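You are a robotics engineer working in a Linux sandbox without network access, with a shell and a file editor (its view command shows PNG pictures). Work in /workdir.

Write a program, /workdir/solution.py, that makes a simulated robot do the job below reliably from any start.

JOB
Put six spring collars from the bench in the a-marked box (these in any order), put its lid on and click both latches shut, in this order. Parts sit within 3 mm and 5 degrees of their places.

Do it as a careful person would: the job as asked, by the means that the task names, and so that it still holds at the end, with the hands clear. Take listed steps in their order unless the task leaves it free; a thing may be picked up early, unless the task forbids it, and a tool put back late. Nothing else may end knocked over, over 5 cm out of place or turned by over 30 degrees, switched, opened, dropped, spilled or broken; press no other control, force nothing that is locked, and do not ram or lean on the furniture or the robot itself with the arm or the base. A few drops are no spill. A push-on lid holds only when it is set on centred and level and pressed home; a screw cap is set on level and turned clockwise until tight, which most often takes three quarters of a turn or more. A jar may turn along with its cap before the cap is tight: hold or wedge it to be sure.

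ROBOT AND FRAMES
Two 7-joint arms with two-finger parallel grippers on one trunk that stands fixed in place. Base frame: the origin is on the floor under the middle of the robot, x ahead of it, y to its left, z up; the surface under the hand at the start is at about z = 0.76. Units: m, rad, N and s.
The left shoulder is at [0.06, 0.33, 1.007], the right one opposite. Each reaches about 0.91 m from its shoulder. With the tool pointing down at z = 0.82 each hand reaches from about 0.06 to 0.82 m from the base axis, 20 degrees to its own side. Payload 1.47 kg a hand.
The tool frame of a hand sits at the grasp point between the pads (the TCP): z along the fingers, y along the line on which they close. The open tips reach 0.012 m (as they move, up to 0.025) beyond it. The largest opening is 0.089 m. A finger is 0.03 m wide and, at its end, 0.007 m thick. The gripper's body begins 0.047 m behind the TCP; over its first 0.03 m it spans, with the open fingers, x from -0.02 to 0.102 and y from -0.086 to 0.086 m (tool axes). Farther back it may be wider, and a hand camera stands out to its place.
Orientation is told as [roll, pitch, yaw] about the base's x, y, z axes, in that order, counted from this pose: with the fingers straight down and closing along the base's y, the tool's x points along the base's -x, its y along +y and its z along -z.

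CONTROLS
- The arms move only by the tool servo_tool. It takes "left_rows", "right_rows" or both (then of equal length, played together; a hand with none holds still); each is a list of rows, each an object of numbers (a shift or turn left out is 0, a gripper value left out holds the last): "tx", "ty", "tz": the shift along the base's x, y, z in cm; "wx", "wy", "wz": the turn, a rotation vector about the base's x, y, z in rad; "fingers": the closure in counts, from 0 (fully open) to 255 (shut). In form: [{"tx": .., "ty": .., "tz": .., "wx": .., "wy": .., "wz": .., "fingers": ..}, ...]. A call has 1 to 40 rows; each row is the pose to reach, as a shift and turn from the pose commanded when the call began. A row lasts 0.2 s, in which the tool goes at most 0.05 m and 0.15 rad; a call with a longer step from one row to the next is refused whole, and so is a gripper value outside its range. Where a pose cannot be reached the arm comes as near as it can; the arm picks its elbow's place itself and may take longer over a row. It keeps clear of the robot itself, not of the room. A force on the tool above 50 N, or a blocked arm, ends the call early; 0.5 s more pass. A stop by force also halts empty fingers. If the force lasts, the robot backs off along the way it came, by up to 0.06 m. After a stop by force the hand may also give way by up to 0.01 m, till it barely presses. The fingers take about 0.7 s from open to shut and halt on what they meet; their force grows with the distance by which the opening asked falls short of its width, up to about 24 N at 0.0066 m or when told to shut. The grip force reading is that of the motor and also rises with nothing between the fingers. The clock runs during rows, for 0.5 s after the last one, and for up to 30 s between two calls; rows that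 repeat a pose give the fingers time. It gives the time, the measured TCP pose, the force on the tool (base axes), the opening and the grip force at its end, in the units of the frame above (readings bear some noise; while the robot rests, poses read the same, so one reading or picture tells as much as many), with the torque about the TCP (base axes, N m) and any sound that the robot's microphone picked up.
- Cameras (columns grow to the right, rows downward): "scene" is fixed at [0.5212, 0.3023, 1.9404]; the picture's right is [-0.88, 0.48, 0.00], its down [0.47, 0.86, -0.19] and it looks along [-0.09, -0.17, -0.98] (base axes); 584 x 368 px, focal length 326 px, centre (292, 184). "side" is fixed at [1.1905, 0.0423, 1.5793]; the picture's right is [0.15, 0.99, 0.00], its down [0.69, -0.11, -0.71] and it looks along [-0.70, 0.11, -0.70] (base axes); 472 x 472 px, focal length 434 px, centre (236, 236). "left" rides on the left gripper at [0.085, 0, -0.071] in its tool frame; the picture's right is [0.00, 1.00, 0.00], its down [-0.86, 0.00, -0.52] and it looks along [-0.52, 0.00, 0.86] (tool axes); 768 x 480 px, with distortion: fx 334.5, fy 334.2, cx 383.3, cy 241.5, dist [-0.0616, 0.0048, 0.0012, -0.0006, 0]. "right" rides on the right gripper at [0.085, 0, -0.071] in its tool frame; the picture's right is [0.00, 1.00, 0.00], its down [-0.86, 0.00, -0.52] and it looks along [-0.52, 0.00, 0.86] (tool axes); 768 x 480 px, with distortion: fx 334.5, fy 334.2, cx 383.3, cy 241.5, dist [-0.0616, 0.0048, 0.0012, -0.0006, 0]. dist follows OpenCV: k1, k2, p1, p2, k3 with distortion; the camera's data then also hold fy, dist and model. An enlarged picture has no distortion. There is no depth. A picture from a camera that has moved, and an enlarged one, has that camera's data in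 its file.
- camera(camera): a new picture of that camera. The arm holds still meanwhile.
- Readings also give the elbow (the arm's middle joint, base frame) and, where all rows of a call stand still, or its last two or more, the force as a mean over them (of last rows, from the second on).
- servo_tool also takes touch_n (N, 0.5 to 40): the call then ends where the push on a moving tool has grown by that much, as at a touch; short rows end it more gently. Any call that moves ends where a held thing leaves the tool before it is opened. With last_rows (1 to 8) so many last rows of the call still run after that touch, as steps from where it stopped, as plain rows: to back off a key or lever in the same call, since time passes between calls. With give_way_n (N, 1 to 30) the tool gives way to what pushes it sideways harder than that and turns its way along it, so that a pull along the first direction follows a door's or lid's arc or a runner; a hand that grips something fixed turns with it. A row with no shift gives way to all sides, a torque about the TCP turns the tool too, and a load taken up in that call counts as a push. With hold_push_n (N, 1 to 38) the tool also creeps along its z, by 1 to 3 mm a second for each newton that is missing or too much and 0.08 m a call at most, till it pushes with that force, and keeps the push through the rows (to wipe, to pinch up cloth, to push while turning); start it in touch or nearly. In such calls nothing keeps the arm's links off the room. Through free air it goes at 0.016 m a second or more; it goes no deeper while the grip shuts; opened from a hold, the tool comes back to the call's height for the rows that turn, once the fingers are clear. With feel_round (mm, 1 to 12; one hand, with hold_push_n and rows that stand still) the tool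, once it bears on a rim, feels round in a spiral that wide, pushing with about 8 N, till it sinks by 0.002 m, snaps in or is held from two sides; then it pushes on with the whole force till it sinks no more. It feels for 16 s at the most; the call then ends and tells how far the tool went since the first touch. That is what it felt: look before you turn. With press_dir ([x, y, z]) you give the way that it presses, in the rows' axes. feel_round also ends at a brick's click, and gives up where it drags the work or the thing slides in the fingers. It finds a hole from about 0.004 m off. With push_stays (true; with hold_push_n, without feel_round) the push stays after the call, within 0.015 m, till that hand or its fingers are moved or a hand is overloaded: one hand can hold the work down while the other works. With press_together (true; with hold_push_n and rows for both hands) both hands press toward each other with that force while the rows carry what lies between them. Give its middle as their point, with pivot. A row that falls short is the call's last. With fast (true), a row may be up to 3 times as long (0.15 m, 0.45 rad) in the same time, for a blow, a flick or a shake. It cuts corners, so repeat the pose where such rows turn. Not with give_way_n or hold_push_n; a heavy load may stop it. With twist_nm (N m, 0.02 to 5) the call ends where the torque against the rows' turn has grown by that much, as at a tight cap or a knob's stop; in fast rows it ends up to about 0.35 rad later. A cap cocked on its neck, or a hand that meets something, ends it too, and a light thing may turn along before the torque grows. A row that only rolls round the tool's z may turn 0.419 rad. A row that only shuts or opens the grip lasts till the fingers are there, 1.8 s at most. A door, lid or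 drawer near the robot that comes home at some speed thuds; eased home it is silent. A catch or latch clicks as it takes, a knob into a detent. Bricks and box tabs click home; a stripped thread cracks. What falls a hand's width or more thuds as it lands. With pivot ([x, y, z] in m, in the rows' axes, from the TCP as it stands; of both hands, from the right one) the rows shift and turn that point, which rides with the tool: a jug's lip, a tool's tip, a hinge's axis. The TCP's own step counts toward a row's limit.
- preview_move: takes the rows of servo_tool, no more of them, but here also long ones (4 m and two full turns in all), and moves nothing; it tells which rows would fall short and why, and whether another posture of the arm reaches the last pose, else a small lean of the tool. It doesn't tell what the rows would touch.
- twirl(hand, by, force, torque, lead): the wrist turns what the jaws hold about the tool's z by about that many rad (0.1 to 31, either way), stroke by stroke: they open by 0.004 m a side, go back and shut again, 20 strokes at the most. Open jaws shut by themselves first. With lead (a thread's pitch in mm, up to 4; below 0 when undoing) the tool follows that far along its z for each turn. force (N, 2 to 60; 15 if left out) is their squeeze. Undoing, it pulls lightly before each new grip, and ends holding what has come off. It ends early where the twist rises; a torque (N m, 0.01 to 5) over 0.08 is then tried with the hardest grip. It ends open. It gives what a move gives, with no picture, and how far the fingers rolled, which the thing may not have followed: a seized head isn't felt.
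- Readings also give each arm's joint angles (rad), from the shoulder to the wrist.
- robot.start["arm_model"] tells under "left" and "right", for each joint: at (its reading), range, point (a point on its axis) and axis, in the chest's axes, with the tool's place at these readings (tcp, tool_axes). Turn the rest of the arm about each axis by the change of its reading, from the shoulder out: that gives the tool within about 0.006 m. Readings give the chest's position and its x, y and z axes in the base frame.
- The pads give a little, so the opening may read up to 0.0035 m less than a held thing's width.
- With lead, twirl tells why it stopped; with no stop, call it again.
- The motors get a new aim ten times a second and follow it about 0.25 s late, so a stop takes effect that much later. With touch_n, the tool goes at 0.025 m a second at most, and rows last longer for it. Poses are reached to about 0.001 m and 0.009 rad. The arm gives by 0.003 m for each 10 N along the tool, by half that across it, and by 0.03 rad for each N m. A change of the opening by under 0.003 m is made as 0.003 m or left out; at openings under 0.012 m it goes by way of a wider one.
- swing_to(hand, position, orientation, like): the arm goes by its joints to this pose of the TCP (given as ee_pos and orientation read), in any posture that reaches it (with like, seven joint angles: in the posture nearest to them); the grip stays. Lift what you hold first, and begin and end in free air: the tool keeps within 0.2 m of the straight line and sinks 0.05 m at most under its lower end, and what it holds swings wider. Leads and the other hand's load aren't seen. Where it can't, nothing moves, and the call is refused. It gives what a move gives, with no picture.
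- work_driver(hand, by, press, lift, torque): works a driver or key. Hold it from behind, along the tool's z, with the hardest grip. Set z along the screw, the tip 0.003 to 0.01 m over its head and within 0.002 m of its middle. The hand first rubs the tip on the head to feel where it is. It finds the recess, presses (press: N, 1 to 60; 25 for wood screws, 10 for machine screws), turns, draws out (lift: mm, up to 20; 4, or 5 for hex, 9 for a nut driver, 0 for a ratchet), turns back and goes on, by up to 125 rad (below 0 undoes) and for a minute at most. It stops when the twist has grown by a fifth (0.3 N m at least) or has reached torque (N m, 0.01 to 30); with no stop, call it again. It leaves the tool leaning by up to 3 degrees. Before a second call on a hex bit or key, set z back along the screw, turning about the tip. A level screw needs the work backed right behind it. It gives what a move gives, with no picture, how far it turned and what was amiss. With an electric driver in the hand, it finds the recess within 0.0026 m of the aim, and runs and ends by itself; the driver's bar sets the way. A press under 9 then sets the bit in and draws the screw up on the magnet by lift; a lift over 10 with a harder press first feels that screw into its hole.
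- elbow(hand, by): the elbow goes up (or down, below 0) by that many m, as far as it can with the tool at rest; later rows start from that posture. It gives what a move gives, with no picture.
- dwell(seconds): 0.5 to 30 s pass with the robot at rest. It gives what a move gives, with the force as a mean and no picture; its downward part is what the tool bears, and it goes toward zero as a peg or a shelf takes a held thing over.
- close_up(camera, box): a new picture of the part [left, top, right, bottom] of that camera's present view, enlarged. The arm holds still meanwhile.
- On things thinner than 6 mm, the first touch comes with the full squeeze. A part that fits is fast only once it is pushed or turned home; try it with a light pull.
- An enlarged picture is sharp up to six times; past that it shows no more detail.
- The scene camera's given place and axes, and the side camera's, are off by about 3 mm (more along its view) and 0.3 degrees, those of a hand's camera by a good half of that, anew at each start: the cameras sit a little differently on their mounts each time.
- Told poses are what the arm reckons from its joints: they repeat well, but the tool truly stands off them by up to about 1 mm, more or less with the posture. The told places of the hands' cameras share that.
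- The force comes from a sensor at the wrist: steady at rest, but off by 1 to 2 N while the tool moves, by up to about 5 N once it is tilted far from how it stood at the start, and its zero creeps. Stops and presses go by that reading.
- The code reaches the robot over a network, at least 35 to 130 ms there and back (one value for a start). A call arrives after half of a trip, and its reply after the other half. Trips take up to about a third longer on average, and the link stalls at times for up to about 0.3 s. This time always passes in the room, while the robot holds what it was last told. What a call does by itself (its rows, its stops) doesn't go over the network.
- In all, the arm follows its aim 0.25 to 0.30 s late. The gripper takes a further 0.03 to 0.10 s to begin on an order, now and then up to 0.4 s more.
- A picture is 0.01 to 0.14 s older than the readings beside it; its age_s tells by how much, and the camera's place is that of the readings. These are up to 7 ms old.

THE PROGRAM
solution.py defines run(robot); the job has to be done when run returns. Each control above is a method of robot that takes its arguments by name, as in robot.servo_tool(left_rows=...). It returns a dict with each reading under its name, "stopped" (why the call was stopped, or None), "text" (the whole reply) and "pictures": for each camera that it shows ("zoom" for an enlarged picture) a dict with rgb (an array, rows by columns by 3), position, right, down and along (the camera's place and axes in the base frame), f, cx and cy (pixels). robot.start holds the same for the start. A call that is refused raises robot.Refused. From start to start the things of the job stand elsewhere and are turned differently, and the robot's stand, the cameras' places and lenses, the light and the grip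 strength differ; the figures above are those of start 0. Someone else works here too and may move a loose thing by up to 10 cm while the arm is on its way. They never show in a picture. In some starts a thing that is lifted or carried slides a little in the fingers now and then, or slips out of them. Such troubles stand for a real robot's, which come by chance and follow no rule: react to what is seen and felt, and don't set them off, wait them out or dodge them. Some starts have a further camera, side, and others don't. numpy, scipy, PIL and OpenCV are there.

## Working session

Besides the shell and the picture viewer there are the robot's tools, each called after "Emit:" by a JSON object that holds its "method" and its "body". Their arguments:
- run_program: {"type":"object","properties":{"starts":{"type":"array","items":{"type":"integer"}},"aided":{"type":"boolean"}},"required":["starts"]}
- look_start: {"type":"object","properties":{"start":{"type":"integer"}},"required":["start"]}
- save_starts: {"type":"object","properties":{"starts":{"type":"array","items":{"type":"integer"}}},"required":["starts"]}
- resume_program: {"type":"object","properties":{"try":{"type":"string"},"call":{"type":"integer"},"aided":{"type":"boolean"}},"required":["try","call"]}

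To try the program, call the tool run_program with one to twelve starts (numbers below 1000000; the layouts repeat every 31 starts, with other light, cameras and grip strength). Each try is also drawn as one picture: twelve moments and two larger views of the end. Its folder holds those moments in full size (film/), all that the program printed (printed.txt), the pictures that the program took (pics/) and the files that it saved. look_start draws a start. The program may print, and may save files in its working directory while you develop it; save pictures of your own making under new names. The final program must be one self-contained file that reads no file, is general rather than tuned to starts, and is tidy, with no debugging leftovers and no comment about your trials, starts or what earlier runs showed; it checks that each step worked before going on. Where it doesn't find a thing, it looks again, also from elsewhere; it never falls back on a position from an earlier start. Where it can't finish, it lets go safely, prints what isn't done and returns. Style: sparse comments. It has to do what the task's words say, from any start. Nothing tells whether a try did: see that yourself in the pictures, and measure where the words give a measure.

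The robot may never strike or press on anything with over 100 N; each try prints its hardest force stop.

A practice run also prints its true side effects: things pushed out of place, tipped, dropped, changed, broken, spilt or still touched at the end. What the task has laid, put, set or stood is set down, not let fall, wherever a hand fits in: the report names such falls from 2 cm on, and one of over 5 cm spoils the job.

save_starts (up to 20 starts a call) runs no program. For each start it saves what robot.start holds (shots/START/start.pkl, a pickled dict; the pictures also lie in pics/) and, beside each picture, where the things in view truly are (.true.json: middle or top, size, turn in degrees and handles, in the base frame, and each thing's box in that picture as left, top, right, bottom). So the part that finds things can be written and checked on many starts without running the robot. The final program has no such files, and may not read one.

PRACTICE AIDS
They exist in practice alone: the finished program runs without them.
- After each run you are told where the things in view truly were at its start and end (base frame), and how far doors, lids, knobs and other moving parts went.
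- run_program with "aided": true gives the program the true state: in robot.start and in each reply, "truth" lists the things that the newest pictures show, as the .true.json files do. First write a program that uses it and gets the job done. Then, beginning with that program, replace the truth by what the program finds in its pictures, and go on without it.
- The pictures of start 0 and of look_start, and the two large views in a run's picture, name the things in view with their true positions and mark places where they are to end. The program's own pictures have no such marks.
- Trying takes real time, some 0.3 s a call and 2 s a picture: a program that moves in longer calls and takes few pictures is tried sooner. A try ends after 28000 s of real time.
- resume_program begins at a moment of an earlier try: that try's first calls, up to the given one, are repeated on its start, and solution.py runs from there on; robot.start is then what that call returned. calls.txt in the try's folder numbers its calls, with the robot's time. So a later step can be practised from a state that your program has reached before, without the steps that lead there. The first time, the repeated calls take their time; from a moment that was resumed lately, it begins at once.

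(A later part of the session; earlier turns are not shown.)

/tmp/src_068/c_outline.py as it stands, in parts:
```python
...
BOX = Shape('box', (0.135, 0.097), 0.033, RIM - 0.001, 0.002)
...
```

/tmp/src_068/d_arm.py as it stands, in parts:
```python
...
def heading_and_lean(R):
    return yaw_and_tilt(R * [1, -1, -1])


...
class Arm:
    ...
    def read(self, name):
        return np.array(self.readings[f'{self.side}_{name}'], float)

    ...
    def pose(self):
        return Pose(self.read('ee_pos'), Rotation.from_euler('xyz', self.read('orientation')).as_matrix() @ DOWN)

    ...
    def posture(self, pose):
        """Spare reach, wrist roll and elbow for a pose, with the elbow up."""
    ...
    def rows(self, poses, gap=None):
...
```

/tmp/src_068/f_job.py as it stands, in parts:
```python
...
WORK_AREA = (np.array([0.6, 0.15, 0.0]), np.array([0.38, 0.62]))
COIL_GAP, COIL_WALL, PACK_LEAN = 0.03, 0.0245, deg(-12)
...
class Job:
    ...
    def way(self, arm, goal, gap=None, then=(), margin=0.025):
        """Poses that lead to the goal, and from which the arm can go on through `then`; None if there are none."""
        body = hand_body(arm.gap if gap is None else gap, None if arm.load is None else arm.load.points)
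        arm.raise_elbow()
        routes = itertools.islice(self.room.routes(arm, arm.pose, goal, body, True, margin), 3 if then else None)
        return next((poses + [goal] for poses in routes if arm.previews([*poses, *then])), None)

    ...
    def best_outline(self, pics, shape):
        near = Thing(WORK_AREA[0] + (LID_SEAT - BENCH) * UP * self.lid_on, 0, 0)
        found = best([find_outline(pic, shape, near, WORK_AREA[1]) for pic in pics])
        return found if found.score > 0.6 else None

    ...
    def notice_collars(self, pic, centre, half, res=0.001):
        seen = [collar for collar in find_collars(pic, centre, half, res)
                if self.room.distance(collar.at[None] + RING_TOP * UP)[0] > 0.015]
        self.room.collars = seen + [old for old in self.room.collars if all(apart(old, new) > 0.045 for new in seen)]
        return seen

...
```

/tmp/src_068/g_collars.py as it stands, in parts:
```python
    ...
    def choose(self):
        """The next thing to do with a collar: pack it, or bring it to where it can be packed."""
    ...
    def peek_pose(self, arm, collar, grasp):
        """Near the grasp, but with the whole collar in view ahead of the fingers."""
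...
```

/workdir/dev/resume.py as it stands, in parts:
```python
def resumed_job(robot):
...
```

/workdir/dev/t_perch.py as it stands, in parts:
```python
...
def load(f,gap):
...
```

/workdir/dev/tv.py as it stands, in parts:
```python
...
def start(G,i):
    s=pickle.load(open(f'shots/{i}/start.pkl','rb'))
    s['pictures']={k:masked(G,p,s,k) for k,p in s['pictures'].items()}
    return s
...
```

View /workdir/runs/069_start219/film.png

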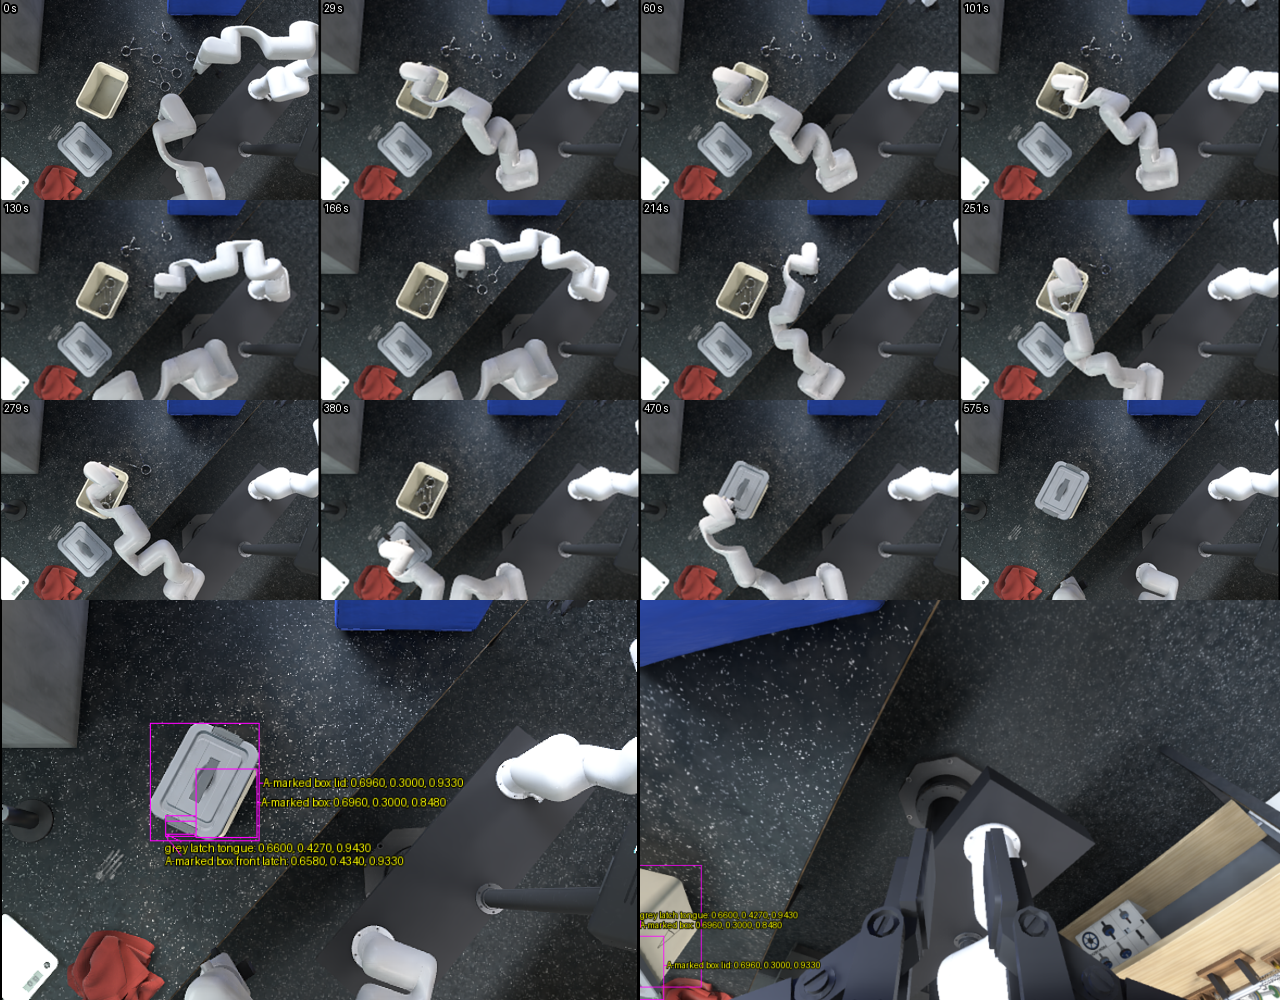

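View /tmp/ends069.png

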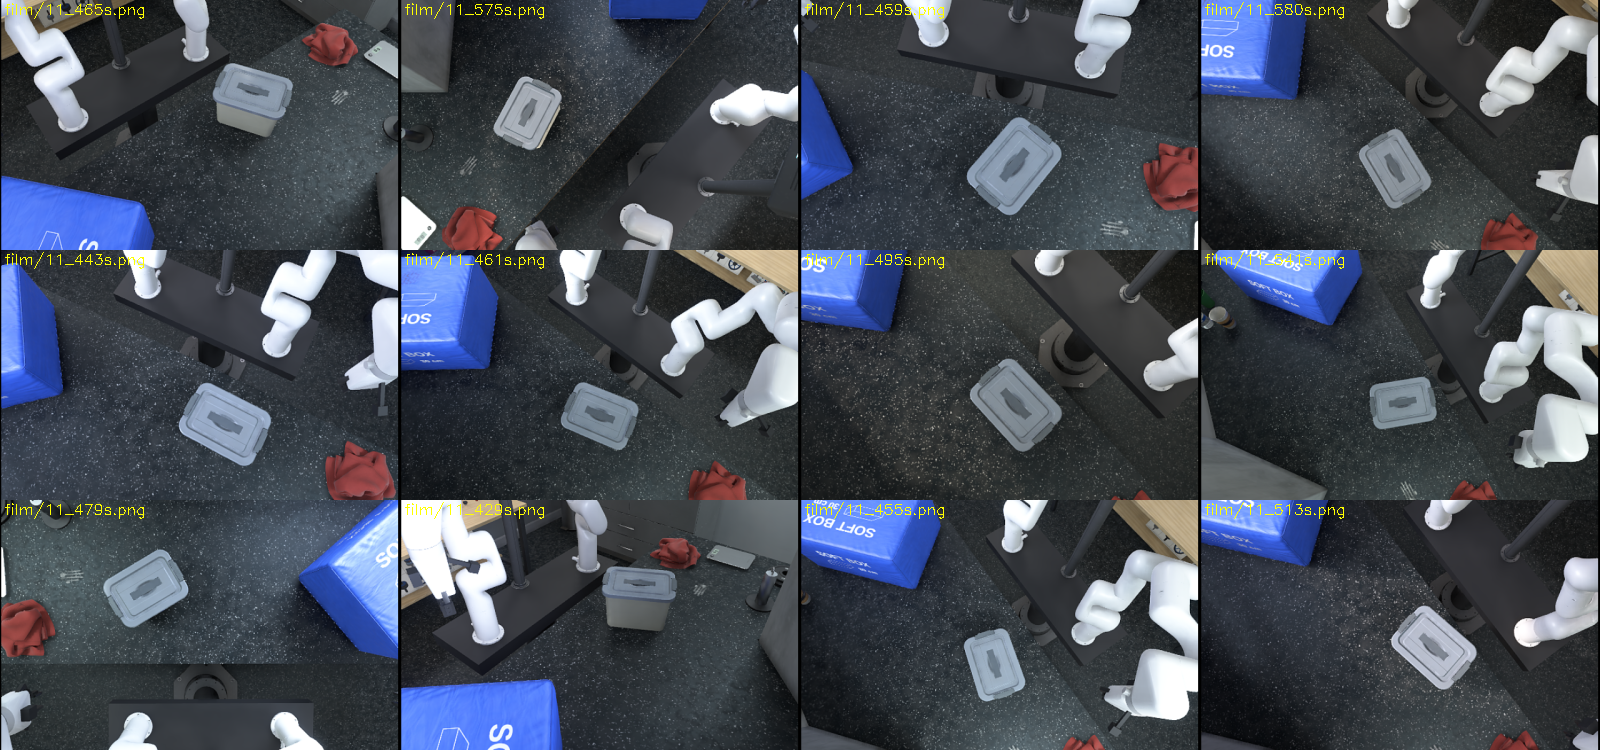

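```bash
cd /workdir && cat runs/069_start219/printed.txt; awk '{print}' runs/069_start219/calls.txt | sed -n '150,330p' | cut -c1-110 | awk '{k=$3" "$4; if (k!=p || $0 !~ /preview/) print; p=k}' | head -150
```

```text
no clear way for the left hand; trying again
no clear way for the left hand; trying again
no clear way for the left hand; trying again
no clear way for the left hand; trying again
Done.
150 227.8 s elbow
151 227.8 s preview_move
152 229.2 s servo_tool
153 232.7 s servo_tool
154 233.7 s servo_tool
155 235.1 s servo_tool
156 235.1 s camera
157 235.2 s camera
158 236.6 s elbow
159 236.7 s preview_move
160 238.3 s servo_tool
161 238.3 s camera
162 239.7 s servo_tool
163 241.7 s servo_tool
164 242.9 s servo_tool
165 244.1 s servo_tool
166 244.1 s camera
167 245.2 s elbow
168 245.2 s preview_move
169 250.6 s servo_tool
170 252.0 s servo_tool
171 252.1 s camera
172 253.5 s elbow
173 253.6 s preview_move
174 256.2 s servo_tool
175 256.2 s camera
176 257.2 s elbow
177 257.2 s preview_move
178 259.8 s servo_tool
179 259.9 s camera
180 260.7 s servo_tool
181 268.8 s servo_tool
182 269.8 s servo_tool
183 271.0 s servo_tool
184 273.4 s servo_tool
185 275.3 s elbow
186 275.3 s preview_move
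194 276.0 s camera
195 276.1 s camera
196 276.7 s preview_move
204 277.6 s camera
205 277.6 s camera
206 278.3 s preview_move
214 278.9 s camera
215 279.0 s camera
216 279.7 s preview_move
217 283.3 s servo_tool
218 283.4 s preview_move
219 288.9 s servo_tool
220 289.0 s camera
221 290.6 s servo_tool
222 292.9 s servo_tool
223 294.1 s servo_tool
224 295.3 s servo_tool
225 295.3 s camera
226 295.4 s preview_move
227 297.0 s servo_tool
228 299.7 s servo_tool
229 300.7 s servo_tool
230 301.9 s servo_tool
231 302.9 s servo_tool
232 303.1 s preview_move
233 308.6 s servo_tool
234 308.7 s preview_move
235 313.2 s servo_tool
236 315.8 s servo_tool
237 315.9 s camera
238 317.2 s servo_tool
239 319.4 s servo_tool
240 320.4 s servo_tool
241 321.6 s servo_tool
242 321.6 s camera
243 322.9 s elbow
244 322.9 s preview_move
245 326.7 s servo_tool
246 326.8 s camera
247 327.6 s servo_tool
248 335.7 s servo_tool
249 336.7 s servo_tool
250 337.9 s servo_tool
251 340.3 s servo_tool
252 340.3 s camera
253 340.4 s camera
254 341.0 s preview_move
255 344.2 s servo_tool
256 344.3 s camera
257 345.8 s elbow
258 345.9 s preview_move
259 350.5 s servo_tool
260 352.3 s servo_tool
261 352.3 s camera
262 352.5 s preview_move
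263 356.1 s servo_tool
264 356.2 s camera
265 356.3 s preview_move
266 360.9 s servo_tool
267 362.7 s servo_tool
268 362.7 s camera
269 364.8 s elbow
270 364.9 s preview_move
271 369.4 s servo_tool
272 370.4 s servo_tool
273 373.2 s servo_tool
274 373.9 s servo_tool
275 375.5 s servo_tool
276 376.7 s servo_tool
277 378.5 s servo_tool
278 380.1 s servo_tool
279 381.2 s servo_tool
280 387.1 s servo_tool
281 387.8 s servo_tool
282 391.6 s servo_tool
283 393.2 s servo_tool
284 394.6 s servo_tool
285 395.8 s servo_tool
286 396.6 s servo_tool
287 396.7 s preview_move
288 399.0 s servo_tool
289 399.1 s camera
290 400.6 s elbow
291 400.6 s preview_move
292 402.0 s servo_tool
293 402.0 s camera
294 402.1 s preview_move
295 406.7 s servo_tool
296 408.5 s servo_tool
297 408.6 s camera
298 409.6 s elbow
299 409.6 s preview_move
300 414.4 s servo_tool
301 416.2 s servo_tool
302 416.2 s camera
303 418.9 s servo_tool
304 422.0 s servo_tool
305 423.0 s servo_tool
306 425.1 s elbow
307 425.2 s preview_move
308 427.4 s servo_tool
309 427.4 s camera
310 427.5 s preview_move
311 432.3 s servo_tool
312 434.1 s servo_tool
313 434.1 s camera
314 435.1 s elbow
315 435.1 s preview_move
316 439.9 s servo_tool
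317 441.9 s servo_tool
318 442.0 s camera
319 444.6 s servo_tool
320 447.9 s servo_tool
```

```bash
cd /workdir && cat src/d_arm.py src/e_room.py
```

```text
# ---------------------------------------------------------------- arms

DOWN = np.diag([-1.0, 1.0, -1.0])
OPEN = 0.0888
CAMERA, CAMERA_TILT = np.array([0.085, 0.0, -0.071]), deg(31)
UPPER_ARM, FOREARM, WRIST_OFFSET, WRIST_BACK = 0.2977, 0.3512, 0.076, 0.247
ROLL_LIMIT = 2.98


class Hitch(Exception):
    """A step went wrong in a way that another look may put right."""


class Slipped(Hitch):
    pass


class NoView(Hitch):
    pass


Load = namedtuple('Load', 'name points least_gap home')


def attitude(heading, lean=0.0, toward=None):
    """Tool axes with the camera's side facing `heading` and the fingers leaning `toward` a bearing."""
    toward = heading if toward is None else toward
    return turn(np.cross(unit(toward), UP) * lean) @ turn(UP * (heading - np.pi)) @ DOWN


def heading_and_lean(R):
    return yaw_and_tilt(R * [1, -1, -1])


def shifted(pose, by):
    return Pose(pose.p + by, pose.R)


def at_height(pose, z):
    return Pose(flat(pose.p) + z * UP, pose.R)


def between(a, b, step=0.04, long_way=False):
    """Evenly spaced poses from just after a up to b."""
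    (heading_a, lean_a), (heading_b, lean_b) = heading_and_lean(a.R), heading_and_lean(b.R)
    swing = wrap(heading_b - heading_a)
    swing -= long_way * np.copysign(2 * np.pi, swing)
    n = max(np.linalg.norm(b.p - a.p) / step, np.hypot(swing, np.linalg.norm(lean_b - lean_a)) / 0.135, 1)
    return [Pose(a.p + (b.p - a.p) * k, turn(lean_a + (lean_b - lean_a) * k) @ attitude(heading_a + swing * k))
            for k in np.linspace(0, 1, int(np.ceil(n - 1e-6)) + 1)[1:]]


def closure(gap):
    return int(np.clip(round((OPEN - gap) / 0.00035), 0, 255)) if gap else 255


def tip_reach(gap):
    return np.interp(gap, [0, 0.031, 0.045, 0.06, 0.075, OPEN], [0.0242, 0.0246, 0.0233, 0.0212, 0.0172, 0.012])


def hand_pieces(gap, grown=0.0, step=0.015):
    """Point clouds of the hand's convex pieces in tool axes, fingers first."""
    tip, pad = tip_reach(gap), gap / 2
    knuckle = (-0.036 - 0.3 * gap, -0.012, 0.012, 0.01, 0.051 + 0.42 * gap)
    sections = [
        ((tip, -0.015, 0.015, pad, pad + 0.007), (tip - 0.011, -0.015, 0.015, pad, pad + 0.007)),
        ((tip - 0.011, -0.015, 0.015, pad, pad + 0.013), (tip - 0.042, -0.015, 0.015, pad, pad + 0.013)),
        ((tip - 0.042, -0.012, 0.012, pad, pad + 0.013), knuckle),
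        (knuckle, (-0.085, -0.012, 0.012, 0.01, 0.05)),
        ((-0.045, -0.026, 0.026, 0, 0.052), (-0.15, -0.038, 0.038, 0, 0.046)),
        ((-0.082, -0.057, -0.03, 0, 0.018), (-0.118, -0.057, -0.03, 0, 0.018)),
        ((-0.066, 0.075, 0.109, 0, 0.015), (-0.098, 0.075, 0.109, 0, 0.015)),
        ((-0.15, -0.04, 0.04, 0, 0.053), (-0.19, -0.04, 0.04, 0, 0.053))]
    pieces = []
    for near, far in sections:
        cuts = np.linspace(near, far, 2 + int((near[0] - far[0]) / step)) + grown * np.array([0, -1, 1, -1, 1])
        cuts[0, 0] += grown
        cloud = np.array([(x, y, z) for z, x0, x1, y0, y1 in cuts
                          for x in np.linspace(x0, x1, 1 + round(0.03 / step))
                          for y in np.linspace(y0, y1, 2 + int(0.75 * (y1 - y0) / step))])
        pieces += [cloud, cloud * [1, -1, 1]]
    return pieces


class Arm:
    def __init__(self, robot, readings, side):
        self.robot, self.readings, self.side = robot, readings, side
        self.sign = 1 if side == 'left' else -1
        self.shoulder = np.add(robot.start['chest position'], robot.start['arm_model'][side]['point'][0])
        self.load = None
        self.clicked = False
        self.camera_ahead = 0.0

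    def read(self, name):
        return np.array(self.readings[f'{self.side}_{name}'], float)

    @property
    def pose(self):
        return Pose(self.read('ee_pos'), Rotation.from_euler('xyz', self.read('orientation')).as_matrix() @ DOWN)

    @property
    def gap(self):
        return float(self.read('finger_gap'))

    def note(self, reply):
        self.readings.update(reply)
        self.clicked |= 'heard: click' in reply['text']
        return reply

    def posture(self, pose):
        """Spare reach, wrist roll and elbow for a pose, with the elbow up."""
        z = pose.R[:, 2]
        flange = ahead = pose.p - WRIST_BACK * z - self.shoulder
        spares = []
        for _ in range(3):
            across = ahead - (ahead @ z) * z
            across = across / np.linalg.norm(across)
            wrist = flange - WRIST_OFFSET * across
            far = np.linalg.norm(wrist)
            spares.append(UPPER_ARM + FOREARM - far)
            bend = np.arccos(min(1, (FOREARM**2 + far**2 - UPPER_ARM**2) / (2 * FOREARM * far)))
            rise = np.arcsin(wrist[2] / far) - bend
            ahead = np.cos(rise - deg(12.75)) * unit(bearing(wrist)) + np.sin(rise - deg(12.75)) * UP
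        elbow = self.shoulder + wrist - FOREARM * (np.cos(rise) * unit(bearing(wrist)) + np.sin(rise) * UP)
        return min(spares), np.arctan2(across @ pose.R[:, 1], across @ pose.R[:, 0]), elbow

    def spare(self, pose):
        return self.posture(pose)[0]

    def reaches(self, pose, spare=0.006):
        reach, roll, _ = self.posture(pose)
        return reach > spare and abs(roll) < ROLL_LIMIT

    def pulled_in(self, pose, spare=0.006):
        """The pose, moved toward the shoulder as far as it takes to be in reach."""
        for _ in range(6):
            lack = spare - self.spare(pose)
            if lack <= 0:
                break
            pose = shifted(pose, unit(bearing(self.shoulder - pose.p + WRIST_BACK * pose.R[:, 2])) * (lack + 0.0005))
        return pose

    def roll_allows(self, start, poses, present):
        rolls = np.unwrap([self.posture(pose)[1] for pose in [start, *poses]])
        if present:
            joint = self.sign * self.read('joint angles')[6]
            rolls += joint + wrap(rolls[0] - joint) - rolls[0]
        return abs(rolls[-1]) < ROLL_LIMIT + 0.1 and abs(rolls).max() < max(abs(rolls[0]), ROLL_LIMIT) + 0.2

    def rows(self, poses, gap=None):
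        here, rows, last = self.pose, [], np.zeros(3)
        for pose in poses:
            spin = Rotation.from_matrix(pose.R @ here.R.T).as_rotvec()
            other_way = spin * (1 - 2 * np.pi / max(np.linalg.norm(spin), 1e-9))
            last = min(spin, other_way, key=lambda v: np.linalg.norm(v - last))
            row = dict(zip(('tx', 'ty', 'tz', 'wx', 'wy', 'wz'), map(float, (*(100 * (pose.p - here.p)), *last))))
            rows.append(row if gap is None else {**row, 'fingers': closure(gap)})
        return rows

    def servo(self, rows, **options):
        reply = self.note(self.robot.servo_tool(**{f'{self.side}_rows': rows}, **options))
        if self.load is not None and self.gap < self.load.least_gap:
            name, self.load = self.load.name, None
            raise Slipped(f'the {name} slipped from the fingers')
        return reply

    def previews(self, poses):
        keep = np.unique(np.linspace(0, len(poses) - 1, min(len(poses), 30)).round().astype(int))
        reply = self.robot.preview_move(**{f'{self.side}_rows': self.rows([poses[k] for k in keep])})
        return 'fall short' not in reply['text']

    def follow(self, poses, gap=None, **options):
        """Plays the poses; True if all were reached, False if a touch ended it."""
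        while poses:
            here, part = self.pose, []
            for pose in poses:
                steps = between(part[-1] if part else here, pose, 0.046)
                if part and (len(part) + len(steps) > 40 or Rotation.from_matrix(pose.R @ here.R.T).magnitude() > 2.6):
                    break
                part, poses = part + steps, poses[1:]
            reply = self.servo(self.rows(part, gap), **options)
            if not reply['stopped'] and not options and 0.005 < np.linalg.norm(self.pose.p - part[-1].p) < 0.03:
                reply = self.servo(self.rows(between(self.pose, part[-1], 0.01), gap), **options)
            if reply['stopped'] and 'touch_n' in options:
                return False
            if reply['stopped'] or np.linalg.norm(self.pose.p - part[-1].p) > 0.012:
                raise Hitch(f'the {self.side} hand was held up on its way')
        return True

    def move(self, pose, step=0.04, **options):
        return self.follow(between(self.pose, pose, step), **options)

    def touch(self, pose, force, step=0.002):
        """Goes toward the pose; True if it met something on the way."""
        return not self.move(pose, step, touch_n=force)

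    def set_down(self, poses, expected):
        """Lowers the load till it bears; a touch well above the expected height is tried again."""
        self.follow(poses, touch_n=2.5)
        for _ in range(4):
            z = self.pose.p[2]
            if z < expected + 0.008 or not self.touch(poses[-1], 3, 0.004) or z - self.pose.p[2] < 0.005:
                break

    def grip(self, gap):
        self.servo([{'fingers': closure(gap)}])

    def raise_elbow(self):
        sag = self.posture(self.pose)[2][2] - self.read('elbow')[2]
        if sag > 0.03:
            self.note(self.robot.elbow(hand=self.side, by=float(sag)))

    def press(self, force, rub=0.0):
        rounds = [{'tx': float(100 * x), 'ty': float(100 * y)} for x, y, _ in circle(rub, 0, 12)] if rub else []
        self.servo(rounds + [{}] * 5, hold_push_n=force)

    def with_fingers(self, pic):
        here = self.pose
        return {**pic, 'fingers': [here.p + piece @ here.R.T for piece in hand_pieces(self.gap, 0.002)[:10]]}

    def picture(self):
        pic = self.with_fingers(self.note(self.robot.camera(camera=self.side))['pictures'][self.side])
        return {**pic, 'position': np.add(pic['position'], np.multiply(self.camera_ahead, pic['along']))}


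# ---------------------------------------------------------------- keeping clear

COLLAR_BODY = np.vstack([COIL[::3, ::2].reshape(-1, 3), HANDLES[:, ::2].reshape(-1, 3)])
LINK_RADIUS = 0.052


class Room:
    """What is known of the things on the bench, and ways for a hand between them."""

    def __init__(self, blocked):
        self.blocked = cKDTree(blocked[:, :2]) if len(blocked) else None
        self.box, self.box_top = None, RIM
        self.collars = []

    def box_distance(self, points, flaps=True):
        if self.box is None:
            return points[:, 2] - self.box_top
        x, y, z = (local := to_local(self.box, points)).T
        wall = BOX.outside(local) + np.interp(z, [BENCH, 0.9, 0.915], [0.014, 0.008, -0.004])
        out, low = (0.16, 0.895) if flaps else (0.142, 0.914)
        latch = np.max([abs(x) - out, abs(y) - 0.05, low - z], axis=0)
        return np.maximum(np.minimum(wall, latch), z - self.box_top)

    def beside_box(self, pose, load, margin):
        """The pose, moved out from the box till the load can pass its rim and latches."""
        away, shadow = unit(bearing(pose.p - self.box.at)), load @ pose.R.T * [1, 1, 0] + HINGE_Z * UP
        while self.box_distance(flat(pose.p) + shadow).min() < margin:
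            pose = shifted(pose, 0.005 * away)
        return pose

    def block_distance(self, points):
        if self.blocked is None:
            return np.ones(len(points))
        beside = self.blocked.query(points[:, :2], distance_upper_bound=0.12)[0]
        return np.maximum(beside - 0.015, points[:, 2] - 1.07)

    def distance(self, points):
        return np.minimum(self.box_distance(points), self.block_distance(points))

    def collar_distance(self, points, collars):
        low = points[points[:, 2] < RING_TOP + 0.03]
        if not len(low) or not collars:
            return 0.03
        return cKDTree(np.vstack([to_world(collar, COLLAR_BODY) for collar in collars])).query(low)[0].min()

    def link_clearance(self, arm, poses):
        centres = []
        for pose in poses:
            flange, elbow = pose.p - WRIST_BACK * pose.R[:, 2], arm.posture(pose)[2]
            centres += [pose.p - 0.2 * pose.R[:, 2], *np.linspace(flange, elbow, 7)]
        return self.distance(np.array(centres)).min() - LINK_RADIUS

    def clearance(self, arm, poses, body, floor=RING_TOP):
        points = np.vstack([pose.p + body @ pose.R.T for pose in poses])
        return min(self.distance(points).min(), points[:, 2].min() - floor, self.link_clearance(arm, poses))

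    def routes(self, arm, start, goal, body, present=False, margin=0.025):
        """Ways from start to goal: up, across and down, or else straight. `body` is the hand and load in tool axes."""
        ends = min(self.clearance(arm, [pose], body) for pose in (start, goal))
        margin = min(margin, ends - 0.25 * abs(ends) - 0.001)
        level = min(max(start.p[2], goal.p[2]), 1.0)
        for z in (level, *(z for z in (0.88, 0.94, 1.0, 1.05, 1.12, 1.18) if z > level + 0.01), BENCH):
            a, b = (at_height(pose, max(z, pose.p[2])) for pose in (start, goal))
            for long_way in (False, True):
                poses = between(a, b, long_way=long_way)
                if a.p[2] > start.p[2] + 0.002:
                    poses = between(start, a) + [a] + poses
                if b.p[2] > goal.p[2] + 0.002:
                    poses = poses + [b] + between(b, goal)
                poses = [arm.pulled_in(pose, min(0.006, arm.spare(goal))) for pose in poses]
                if arm.roll_allows(start, poses, present) and self.clearance(arm, poses, body) > margin:
                    yield poses


def hand_body(gap, load=None):
    return np.vstack(hand_pieces(gap) + ([] if load is None else [load]))


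def in_tool(pose, points):
    return (points - pose.p) @ pose.R
```

```bash
cd /workdir && cat build.sh dev/resume.py dev/r_latch.py lg.sh; ls dev; awk '{k=$4; if (k!=p || $0 !~ /preview/) print; p=k}' runs/069_start223/calls.txt | awk 'NR>1 && $1-l>4 {print l" -> "$0} {l=$1}'
```

```text
#!/bin/sh
# build.sh [dev] [extra files]: joins the parts into solution.py
cd /workdir
cat src/[a-z]_*.py | python3 -c "import re,sys; sys.stdout.write(re.sub(r'\n{4,}', '\n\n\n', sys.stdin.read()))" > solution.py
if [ "$1" = dev ]; then shift; cat "$@" dev/wrap.py >> solution.py; fi
python3 -c "import ast;ast.parse(open('solution.py').read())" && wc -l solution.py


def resumed_job(robot):
    st = robot.start
    st['arm_model'] = {'left': {'point': [[0.06, 0.33, 0]]}, 'right': {'point': [[0.06, -0.33, 0]]}}
    pics = {}
    for cam in ('scene', 'side', 'left', 'right'):
        try: pics[cam] = robot.camera(camera=cam)['pictures'][cam]
        except robot.Refused: pass
    st['pictures'] = pics
    job = Job(robot)
    job.stacks = [3, 3]
    return job
def run(robot):
    job = resumed_job(robot); job.working = job.left
    pic = job.first_pics[-2]
    lid = find_outline(pic, LID, Thing(flat(job.left.pose.p) + (LID_SEAT - BENCH) * UP, 0, 0), (0.15, 0.15), True)
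    job.room.box = Thing(flat(lid.at), lid.yaw, 1); job.room.box_top = 0.941; job.lid_on = True
    try:
        job.shut_latches(); job.park(job.working)
    except Unfinished: print('Not done')
#!/bin/sh
# lg.sh run [from] [count]: the spy log, shortened
sed -e 's/ q [-0-9. ]* ez [0-9.]*//' -e 's/<shut_latch[^ ]*//' -e 's/<put_lid_on<cover_box//' runs/$1/log.txt | grep -v "look_down\|raise_elbow\|resumed_job\|picture<" | cut -c1-200 | tail -n +${2:-1} | head -${3:-40}
base.py
ex1.py
ex2.py
ex3.py
ex4.py
ex5.py
ex6.py
ex7.py
ex8.py
geo.py
r_drop.py
r_l1.py
r_latch.py
r_lean.py
r_lid.py
r_nocorr.py
r_perch.py
r_swing.py
r_x1.py
r_x2.py
r_x3.py
r_x4.py
r_x5.py
resume.py
t_176.py
t_blue.py
t_box.py
t_col.py
t_fall.py
t_free.py
t_latch.py
t_latch2.py
t_m.py
t_mask.py
t_moved.py
t_near.py
t_on.py
t_out.py
t_perch.py
t_plan.py
t_seat.py
t_seq.py
t_sl2.py
t_slide.py
t_stats.py
t_strap.py
t_tint.py
t_wb.py
top.py
tv.py
wrap.py
42 -> 50 78.8 s camera
52 -> 60 80.5 s camera
62 -> 70 82.1 s camera
```

```bash
cd /workdir && cat > dev/r_way.py <<'EOF'
def run(robot):
    job = resumed_job(robot); job.working = job.left
    job.stacks = [3, 2] if sum(1 for _ in [0]) else [0, 0]
    job.stacks = [2, 2]
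    job.room.box = job.best_outline(job.first_pics, BOX)
    print('box', job.room.box)
    arm = job.left
    print('pose', arm.pose.p, heading_and_lean(arm.pose.R), arm.read('joint angles'), arm.read('elbow'), arm.posture(arm.pose))
    for pic in job.first_pics[:-2]:
        job.notice_collars(pic, *WORK_AREA)
    print(job.room.collars)
    job.places = [c.at for c in job.room.collars]
    old = Arm.previews
    def previews(self, poses):
        keep = np.unique(np.linspace(0, len(poses) - 1, min(len(poses), 30)).round().astype(int))
        reply = self.robot.preview_move(**{f'{self.side}_rows': self.rows([poses[k] for k in keep])})
        print('rolls', np.round([self.posture(poses[k])[1] for k in keep], 1), 'spare', np.round([self.posture(poses[k])[0] for k in keep], 3), 'z', np.round([poses[k].p[2] for k in keep], 2))
        print(reply['text'][:700])
        return 'fall short' not in reply['text']
    Arm.previews = previews
    action, arm, collar, grasp, goal = job.choose()
    print(action.__name__, arm.side, collar, grasp, goal)
    print(job.way(arm, job.peek_pose(arm, collar, grasp), COIL_GAP) is not None)
EOF
./build.sh dev dev/resume.py dev/r_way.py
```

```text
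1637 solution.py
```

Emit:
{"method": "resume_program", "body": {"try": "069_start219", "call": 184}}

```text
start 219: the program ran to its end; ended at 279 s after 9 calls; force stops 0; side effects: none; picture: runs/070_start219/film.png
truly, at the start (base frame, m): spring collar middle [0.523, -0.066, 0.771], turned -5.0 degrees; A-marked box top [0.697, 0.3, 0.763], turned -74.0 degrees; spring collar middle [0.52, 0.041, 0.771], turned -3.0 degrees; spring collar middle [0.808, -0.006, 0.771], turned -102.0 degrees; spring collar middle [0.67, -0.05, 0.771], turned 0.0 degrees; spring collar middle [0.72, -0.199, 0.771], turned -7.0 degrees; spring collar middle [0.526, -0.19, 0.771], turned 13.0 degrees; A-marked box middle [0.697, 0.3, 0.848], turned -74.0 degrees; A-marked box lid middle [0.584, 0.609, 0.768], turned -2.0 degrees; collar grip middle [0.502, -0.079, 0.775], turned to -0.0 degrees (shut 0.0, open 40.0); collar grip middle [0.5, 0.028, 0.775], turned to -0.0 degrees (shut 0.0, open 40.0); collar grip middle [0.51, -0.208, 0.775], turned to -0.0 degrees (shut 0.0, open 40.0); collar grip middle [0.65, -0.064, 0.775], turned to -0.0 degrees (shut 0.0, open 40.0)
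truly, at the end (base frame, m): spring collar middle [0.718, 0.266, 0.774], turned 108.0 degrees; A-marked box top [0.697, 0.3, 0.763], turned -74.0 degrees; spring collar middle [0.677, 0.337, 0.774], turned -73.0 degrees; spring collar middle [0.715, 0.268, 0.795], turned 109.0 degrees; spring collar middle [0.676, 0.331, 0.795], turned -73.0 degrees; spring collar middle [0.716, 0.265, 0.816], turned 109.0 degrees; spring collar middle [0.672, 0.042, 0.771], turned -1.0 degrees; A-marked box middle [0.697, 0.3, 0.848], turned -74.0 degrees; A-marked box lid middle [0.584, 0.609, 0.768], turned -2.0 degrees; A-marked box rear latch middle [0.737, 0.165, 0.911], turned to 165.0 degrees (shut 0.0, open 165.0); grey latch tongue middle [0.74, 0.156, 0.904], turned to 0.0 degrees (shut 0.0, open 20.0); collar grip middle [0.736, 0.251, 0.819], turned to -0.0 degrees (shut 0.0, open 40.0); collar grip middle [0.735, 0.254, 0.799], turned to -0.0 degrees (shut 0.0, open 40.0); collar grip middle [0.738, 0.252, 0.778], turned to -0.0 degrees (shut 0.0, open 40.0); collar grip middle [0.657, 0.346, 0.799], turned to -0.0 degrees (shut 0.0, open 40.0); collar grip middle [0.658, 0.351, 0.778], turned to -0.0 degrees (shut 0.0, open 40.0)
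truly, parts that move: collar grip turns from 0 (shut) to 40 (open) degrees: -0 at the start, -0 to -0 on the way, -0 at the end; collar grip turns from 0 (shut) to 40 (open) degrees: -0 at the start, -0 to -0 on the way, -0 at the end; collar grip turns from 0 (shut) to 40 (open) degrees: -0 at the start, -0 to -0 on the way, -0 at the end; collar grip turns from 0 (shut) to 40 (open) degrees: -0 at the start, -0 to -0 on the way, -0 at the end; A-marked box front latch turns from 0 (shut) to 165 (open) degrees: 165 at the start, 165 to 165 on the way, 165 at the end; grey latch tongue turns from 0 (shut) to 20 (open) degrees: 0 at the start, 0 to 0 on the way, 0 at the end; A-marked box rear latch turns from 0 (shut) to 165 (open) degrees: 165 at the start, 165 to 165 on the way, 165 at the end; grey latch tongue turns from 0 (shut) to 20 (open) degrees: 0 at the start, 0 to 0 on the way, 0 at the end
.2 0.2] spare [0.051 0.049 0.046 0.043 0.04  0.036 0.032 0.029 0.024 0.02  0.016 0.011 0.006 0.006 0.006 0.006 0.006 0.006 0.006 0.006 0.006 0.013 0.02 ] z [1.   1.   1.   1.   1.   1.   1.   1.   1.   1.   1.   1.   1.   1.   1.   1.   1.   1.   1.   0.96 0.92 0.88 0.84]
left hand would fall short: row 13, 14, 15, 16, 17, 18, 19, 20, 21, 22, 23 (row 13: joint 1 at its end (1 is at the shoulder); short by 0.006 m and 0.07 rad; another posture of the arm reaches the last pose)
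rolls [2.2 2.2 2.2 2.1 2.  1.9 1.7 1.6 1.5 1.4 1.3 1.2 1.1 1.  0.9 0.8 0.7 0.5 0.4 0.3 0.2 0.2 0.2 0.2 0.2 0.2 0.2 0.2] spare [0.043 0.032 0.032 0.029 0.027 0.024 0.021 0.017 0.014 0.01  0.006 0.006 0.006 0.006 0.006 0.006 0.006 0.006 0.006 0.006 0.006 0.006 0.006 0.006 0.006 0.006 0.014 0.02 ] z [1.02 1.05 1.05 1.05 1.05 1.05 1.05 1.05 1.05 1.05 1.05 1.05 1.05 1.05 1.05 1.05 1.05 1.05 1.05 1.05 1.05 1.05 1.01 0.98 0.94 0.91 0.87 0.84]
left hand would fall short: row 16, 17, 18, 19, 20, 21, 22, 23, 24, 25, 26, 27, 28 (row 16: joint 1 at its end (1 is at the shoulder); short by 0.011 m and 0.122 rad; another posture of the arm reaches the last pose)
rolls [2.2 2.2 2.2 2.2 2.2 2.1 2.  1.9 1.7 1.6 1.4 1.3 1.2 1.1 1.  0.9 0.8 0.7 0.6 0.4 0.3 0.2 0.2 0.2 0.2 0.2 0.2 0.2 0.2 0.2] spare [0.042 0.028 0.014 0.006 0.006 0.006 0.006 0.006 0.006 0.006 0.006 0.006 0.006 0.006 0.006 0.006 0.006 0.006 0.006 0.006 0.006 0.006 0.006 0.006 0.006 0.006 0.006 0.006 0.014 0.02 ] z [1.03 1.06 1.09 1.12 1.12 1.12 1.12 1.12 1.12 1.12 1.12 1.12 1.12 1.12 1.12 1.12 1.12 1.12 1.12 1.12 1.12 1.12 1.08 1.05 1.01 0.98 0.94 0.91 0.87 0.84]
left hand would fall short: row 19, 20, 21, 22, 23, 24, 25, 26, 27, 28, 29, 30 (row 19: joint 1 at its end (1 is at the shoulder); short by 0.01 m and 0.122 rad; another posture of the arm reaches the last pose)
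rolls [2.2 2.2 2.2 2.2 2.2 2.1 2.  1.9 1.8 1.7 1.6 1.3 1.2 1.1 1.  0.9 0.8 0.7 0.6 0.3 0.2 0.2 0.2 0.2 0.2 0.2 0.2 0.2 0.2 0.2] spare [0.039 0.023 0.006 0.006 0.006 0.006 0.006 0.006 0.006 0.006 0.006 0.006 0.006 0.006 0.006 0.006 0.006 0.006 0.006 0.006 0.006 0.006 0.006 0.006 0.006 0.006 0.006 0.006 0.014 0.02 ] z [1.03 1.07 1.11 1.14 1.18 1.18 1.18 1.18 1.18 1.18 1.18 1.18 1.18 1.18 1.18 1.18 1.18 1.18 1.18 1.18 1.18 1.18 1.14 1.1  1.07 1.03 0.95 0.91 0.88 0.84]
left hand would fall short: row 21, 22, 23, 24, 25, 26, 27, 28, 29, 30 (row 21: joint 1 at its end (1 is at the shoulder); short by 0.01 m and 0.122 rad; another posture of the arm reaches the last pose)
False
```

```bash
cd /workdir && cut -c1-330 runs/070_start219/printed.txt | head -30; python - <<'EOF'
import pickle,glob
f=sorted(glob.glob('shots/*/start.pkl'))[0]
s=pickle.load(open(f,'rb'))
import pprint
pprint.pprint(s['arm_model'])
EOF
```

```text
box Thing(at=array([0.7008, 0.2901, 0.    ]), yaw=np.float64(1.8546783377152214), score=np.float64(0.6666666666666666), tilt=array([0., 0., 0.]))
pose [0.7107 0.2251 0.9963] (np.float64(2.0858064626304134), array([-0.1844, -0.1066,  0.    ])) [ 2.541 -1.192 -1.473  1.152 -1.166  1.613  2.705] [0.313  0.4402 1.1201] (np.float64(0.0538172705716784), np.float64(2.1399679071351225), array([0.2598, 0.3094, 1.2268]))
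[Thing(at=array([0.6383, 0.0327, 0.    ]), yaw=np.float64(-0.02617993877991509), score=np.float64(0.7328521072748613), tilt=array([0., 0., 0.]))]
pack left Thing(at=array([0.6383, 0.0327, 0.    ]), yaw=np.float64(-0.02617993877991509), score=np.float64(0.7328521072748613), tilt=array([0., 0., 0.])) Grasp(twist=np.float64(-0.19198621771937624), lean=np.float64(-0.20943951023931956), side=-1) 0
rolls [2.  1.9 1.8 1.7 1.6 1.5 1.4 1.3 1.2 1.1 1.  0.9 0.8 0.7 0.5 0.4 0.3 0.2 0.2 0.2 0.2 0.2 0.2] spare [0.051 0.049 0.046 0.043 0.04  0.036 0.032 0.029 0.024 0.02  0.016 0.011 0.006 0.006 0.006 0.006 0.006 0.006 0.006 0.006 0.006 0.013 0.02 ] z [1.   1.   1.   1.   1.   1.   1.   1.   1.   1.   1.   1.   1.   1.   1.   1.   1
left hand would fall short: row 13, 14, 15, 16, 17, 18, 19, 20, 21, 22, 23 (row 13: joint 1 at its end (1 is at the shoulder); short by 0.006 m and 0.07 rad; another posture of the arm reaches the last pose)
rolls [2.2 2.2 2.2 2.1 2.  1.9 1.7 1.6 1.5 1.4 1.3 1.2 1.1 1.  0.9 0.8 0.7 0.5 0.4 0.3 0.2 0.2 0.2 0.2 0.2 0.2 0.2 0.2] spare [0.043 0.032 0.032 0.029 0.027 0.024 0.021 0.017 0.014 0.01  0.006 0.006 0.006 0.006 0.006 0.006 0.006 0.006 0.006 0.006 0.006 0.006 0.006 0.006 0.006 0.006 0.014 0.02 ] z [1.02 1.05 1.05 1.05 1.05 1.05 1
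left hand would fall short: row 16, 17, 18, 19, 20, 21, 22, 23, 24, 25, 26, 27, 28 (row 16: joint 1 at its end (1 is at the shoulder); short by 0.011 m and 0.122 rad; another posture of the arm reaches the last pose)
rolls [2.2 2.2 2.2 2.2 2.2 2.1 2.  1.9 1.7 1.6 1.4 1.3 1.2 1.1 1.  0.9 0.8 0.7 0.6 0.4 0.3 0.2 0.2 0.2 0.2 0.2 0.2 0.2 0.2 0.2] spare [0.042 0.028 0.014 0.006 0.006 0.006 0.006 0.006 0.006 0.006 0.006 0.006 0.006 0.006 0.006 0.006 0.006 0.006 0.006 0.006 0.006 0.006 0.006 0.006 0.006 0.006 0.006 0.006 0.014 0.02 ] z [1.03 1.06 1
left hand would fall short: row 19, 20, 21, 22, 23, 24, 25, 26, 27, 28, 29, 30 (row 19: joint 1 at its end (1 is at the shoulder); short by 0.01 m and 0.122 rad; another posture of the arm reaches the last pose)
rolls [2.2 2.2 2.2 2.2 2.2 2.1 2.  1.9 1.8 1.7 1.6 1.3 1.2 1.1 1.  0.9 0.8 0.7 0.6 0.3 0.2 0.2 0.2 0.2 0.2 0.2 0.2 0.2 0.2 0.2] spare [0.039 0.023 0.006 0.006 0.006 0.006 0.006 0.006 0.006 0.006 0.006 0.006 0.006 0.006 0.006 0.006 0.006 0.006 0.006 0.006 0.006 0.006 0.006 0.006 0.006 0.006 0.006 0.006 0.014 0.02 ] z [1.03 1.07 1
left hand would fall short: row 21, 22, 23, 24, 25, 26, 27, 28, 29, 30 (row 21: joint 1 at its end (1 is at the shoulder); short by 0.01 m and 0.122 rad; another posture of the arm reaches the last pose)
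False
{'left': {'at': [1.12085,
                 -0.71663,
                 -0.6168,
                 2.141,
                 -0.39078,
                 1.61356,
                 -2.52689],
          'axis': [[0.0, 0.0, -1.0],
                   [0.9005, 0.4349, 0.0],
                   [0.2856, -0.5914, -0.7541],
                   [0.5449, 0.7475, -0.3799],
                   [-0.8178, 0.5738, -0.044],
                   [0.5743, 0.8186, 0.0007],
                   [-0.0014, 0.0001, 1.0]],
          'point': [[0.06, 0.33, 0.0],
                    [0.06, 0.33, 0.0],
                    [-0.0237, 0.5033, 0.2209],
                    [0.0177, 0.4874, 0.2491],
                    [0.3121, 0.3168, 0.3357],
                    [0.3121, 0.3168, 0.3357],
                    [0.3745, 0.2732, 0.2388]],
          'range': [[-3.05433, 3.05433],
                    [-2.02458, 2.05949],
                    [-3.05433, 3.05433],
                    [-0.05236, 3.15905],
                    [-3.05433, 3.05433],
                    [-1.65806, 3.10669],
                    [-3.05433, 3.05433]],
          'slides': [False, False, False, False, False, False, False],
          'tcp': [0.3747, 0.2731, 0.089],
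          'tool_axes': [[-1.0, -0.0029, -0.0014],
                        [-0.0029, 1.0, -0.0001],
                        [0.0014, -0.0001, -1.0]]},
 'right': {'at': [0.62902,
                  -0.17366,
                  0.06231,
                  1.9162,
                  0.01065,
                  1.40063,
                  -2.45341],
           'axis': [[0.0, 0.0, 1.0],
                    [-0.5884, 0.8086, 0.0],
                    [-0.1397, -0.1017, 0.985],
                    [-0.6367, 0.771, -0.0107],
                    [0.7608, 0.626, -0.1711],
                    [-0.6354, 0.7722, -0.0002],
                    [-0.0012, -0.0013, -1.0]],
           'point': [[0.06, -0.33, 0.0],
                     [0.06, -0.33, 0.0],
                     [0.0191, -0.3598, 0.2886],
                     [0.0589, -0.3268, 0.2976],
                     [0.3292, -0.1033, 0.3154],
                     [0.3292, -0.1033, 0.3154],
                     [0.3877, -0.0552, 0.2183]],
           'range': [[-3.05433, 3.05433],
                     [-2.02458, 2.05949],
                     [-3.05433, 3.05433],
                     [-0.05236, 3.15905],
                     [-3.05433, 3.05433],
                     [-1.65806, 3.10669],
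                     [-3.05433, 3.05433]],
           'slides': [False, False, False, False, False, False, False],
           'tcp': [0.3875, -0.0554, 0.0685],
           'tool_axes': [[-1.0, -0.0002, 0.0012],
                         [-0.0002, 1.0, -0.0013],
                         [-0.0012, -0.0013, -1.0]]}}
```

```bash
cd /workdir && sed -n 1,80p dev/wrap.py; ls runs/*/log.txt | wc -l; head -5 $(ls runs/*/log.txt | tail -3 | head -1) | cut -c1-250
```

```text
# ================= development log (not part of the final program)
import pickle as _pickle, time as _time, traceback as _tb, sys as _sys
np.set_printoptions(precision=4, suppress=True, linewidth=200)
_run = run
class _Spy:
    def __init__(s, robot):
        s._r = robot; s.start = robot.start; s.Refused = robot.Refused; s.n = 0; s.state = {k: v for k, v in robot.start.items() if k != 'pictures'}
        s.seen = s._things(robot.start); s.log = open('log.txt', 'w'); s.cpu = _time.process_time()
        s.say('start', s.seen)
    def say(s, *a): print(*a, file=s.log, flush=True)
    def _things(s, rep):
        out = []
        for t in rep.get('truth') or []:
            if 'centre' not in t: continue
            n = t['name']
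            if n == 'spring collar': out.append(('C', *t['centre'], t['yaw'], t['tilt']))
            elif n == 'A-marked box': out.append(('BOX', *t['centre'], t['yaw'], t['tilt']))
            elif n == 'A-marked box lid': out.append(('LID', *t['centre'], t['yaw'], t['tilt']))
            elif 'box' in n and 'latch' in n: out.append((n.split()[-2], t['now']))
        return out
    def __getattr__(s, name):
        def call(**kw):
            cpu = _time.process_time() - s.cpu
            who = '<'.join(f.name for f in _tb.extract_stack()[-2:0:-1] if f.filename == _tb.extract_stack()[-1].filename and f.name not in ('servo', 'follow', 'attempt', 'run', 'move', '<listcomp>', 'next_collar', 'pack_collars'))
            s.n += 1
            try: rep = getattr(s._r, name)(**kw)
            except s.Refused as e:
                s.say(s.n, who, name, 'REFUSED', e); raise
            s.state.update({k: v for k, v in rep.items() if k != 'pictures'})
            h = 'left' if 'left_rows' in kw or 'left' in (kw.get('camera'), kw.get('hand')) else 'right'
            extra = [l for l in rep['text'].split('\n') if l and not l.startswith(('left_', 'right_', 'chest', 'time', 'stopped', 'left joints', 'right joints', 'stops so far'))]
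            st = s.state
            if name == 'preview_move':
                if 'fall short' in rep['text']: s.say(s.n, who, 'PREVIEW', rep['text'][:260])
            elif name in ('camera', 'close_up'):
                pic = list(rep['pictures'].values())[0]
                _pickle.dump(dict(pic={k: v for k, v in pic.items() if k != 'rgb'}, cam=kw['camera'], state=dict(st), who=who), open(f'v{s.n:03d}.pkl', 'wb'))
                cv2.imwrite(f'v{s.n:03d}.png', pic['rgb'][:, :, ::-1])
                s.say(s.n, '%.1f' % st['time'], who, kw['camera'])
            else:
                s.say(s.n, '%.1f' % st['time'], who, h[0], len(kw.get(h + '_rows', [])), st[h + '_ee_pos'], 'F', st[h + '_contact_force'], 'gap', st[h + '_finger_gap'],
                      'q', ' '.join('%.1f' % q for q in st[h + '_joint angles']), 'ez %.2f' % st[h + '_elbow'][2], ('TOUCH' if 'changed by as much as was asked' in rep['stopped'] else 'STOP ' + rep['stopped'][:300]) if rep.get('stopped') else '', extra or '', 'cpu %.1f' % cpu if cpu > 1 else '')
            if rep.get('truth') is not None:
                now = s._things(rep); new = [t for t in now if not any(t[0] == u[0] and np.allclose(t[1:4], u[1:4], atol=0.0015) and np.allclose(t[4:], u[4:], atol=1.5) for u in s.seen)]
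                if new: s.say('      truth', *new)
                s.seen = (new + s.seen)[:40] if not any(t[0] != 'C' for t in new) else new + [u for u in s.seen if u[0] == 'C' or u[0] not in [t[0] for t in new]]
            s.cpu = _time.process_time()
            return rep
        return call
def run(robot):
    spy = _Spy(robot)
    class Tee:
        def write(s, x): spy.log.write(x if x == '\n' else ' ## ' + x); out.write(x)
        def flush(s): out.flush()
    out = _sys.stdout; _sys.stdout = Tee()
    try: _run(spy)
    finally: _sys.stdout = out
89
start [('BOX', 0.499, 0.265, 0.848, -150.0, 0), ('LID', 0.505, 0.266, 0.939, -150.0, 3), ('rear', 59.7), ('front', 165.0)]
1 320.5 resumed_job scene
2 320.5 resumed_job side
3 320.5 resumed_job left
      truth ('C', 0.462, 0.231, 0.774, 34.0, 0) ('C', 0.535, 0.296, 0.774, -147.0, 0) ('C', 0.535, 0.299, 0.795, -146.0, 1) ('C', 0.47, 0.241, 0.815, 40.0, 2)
```

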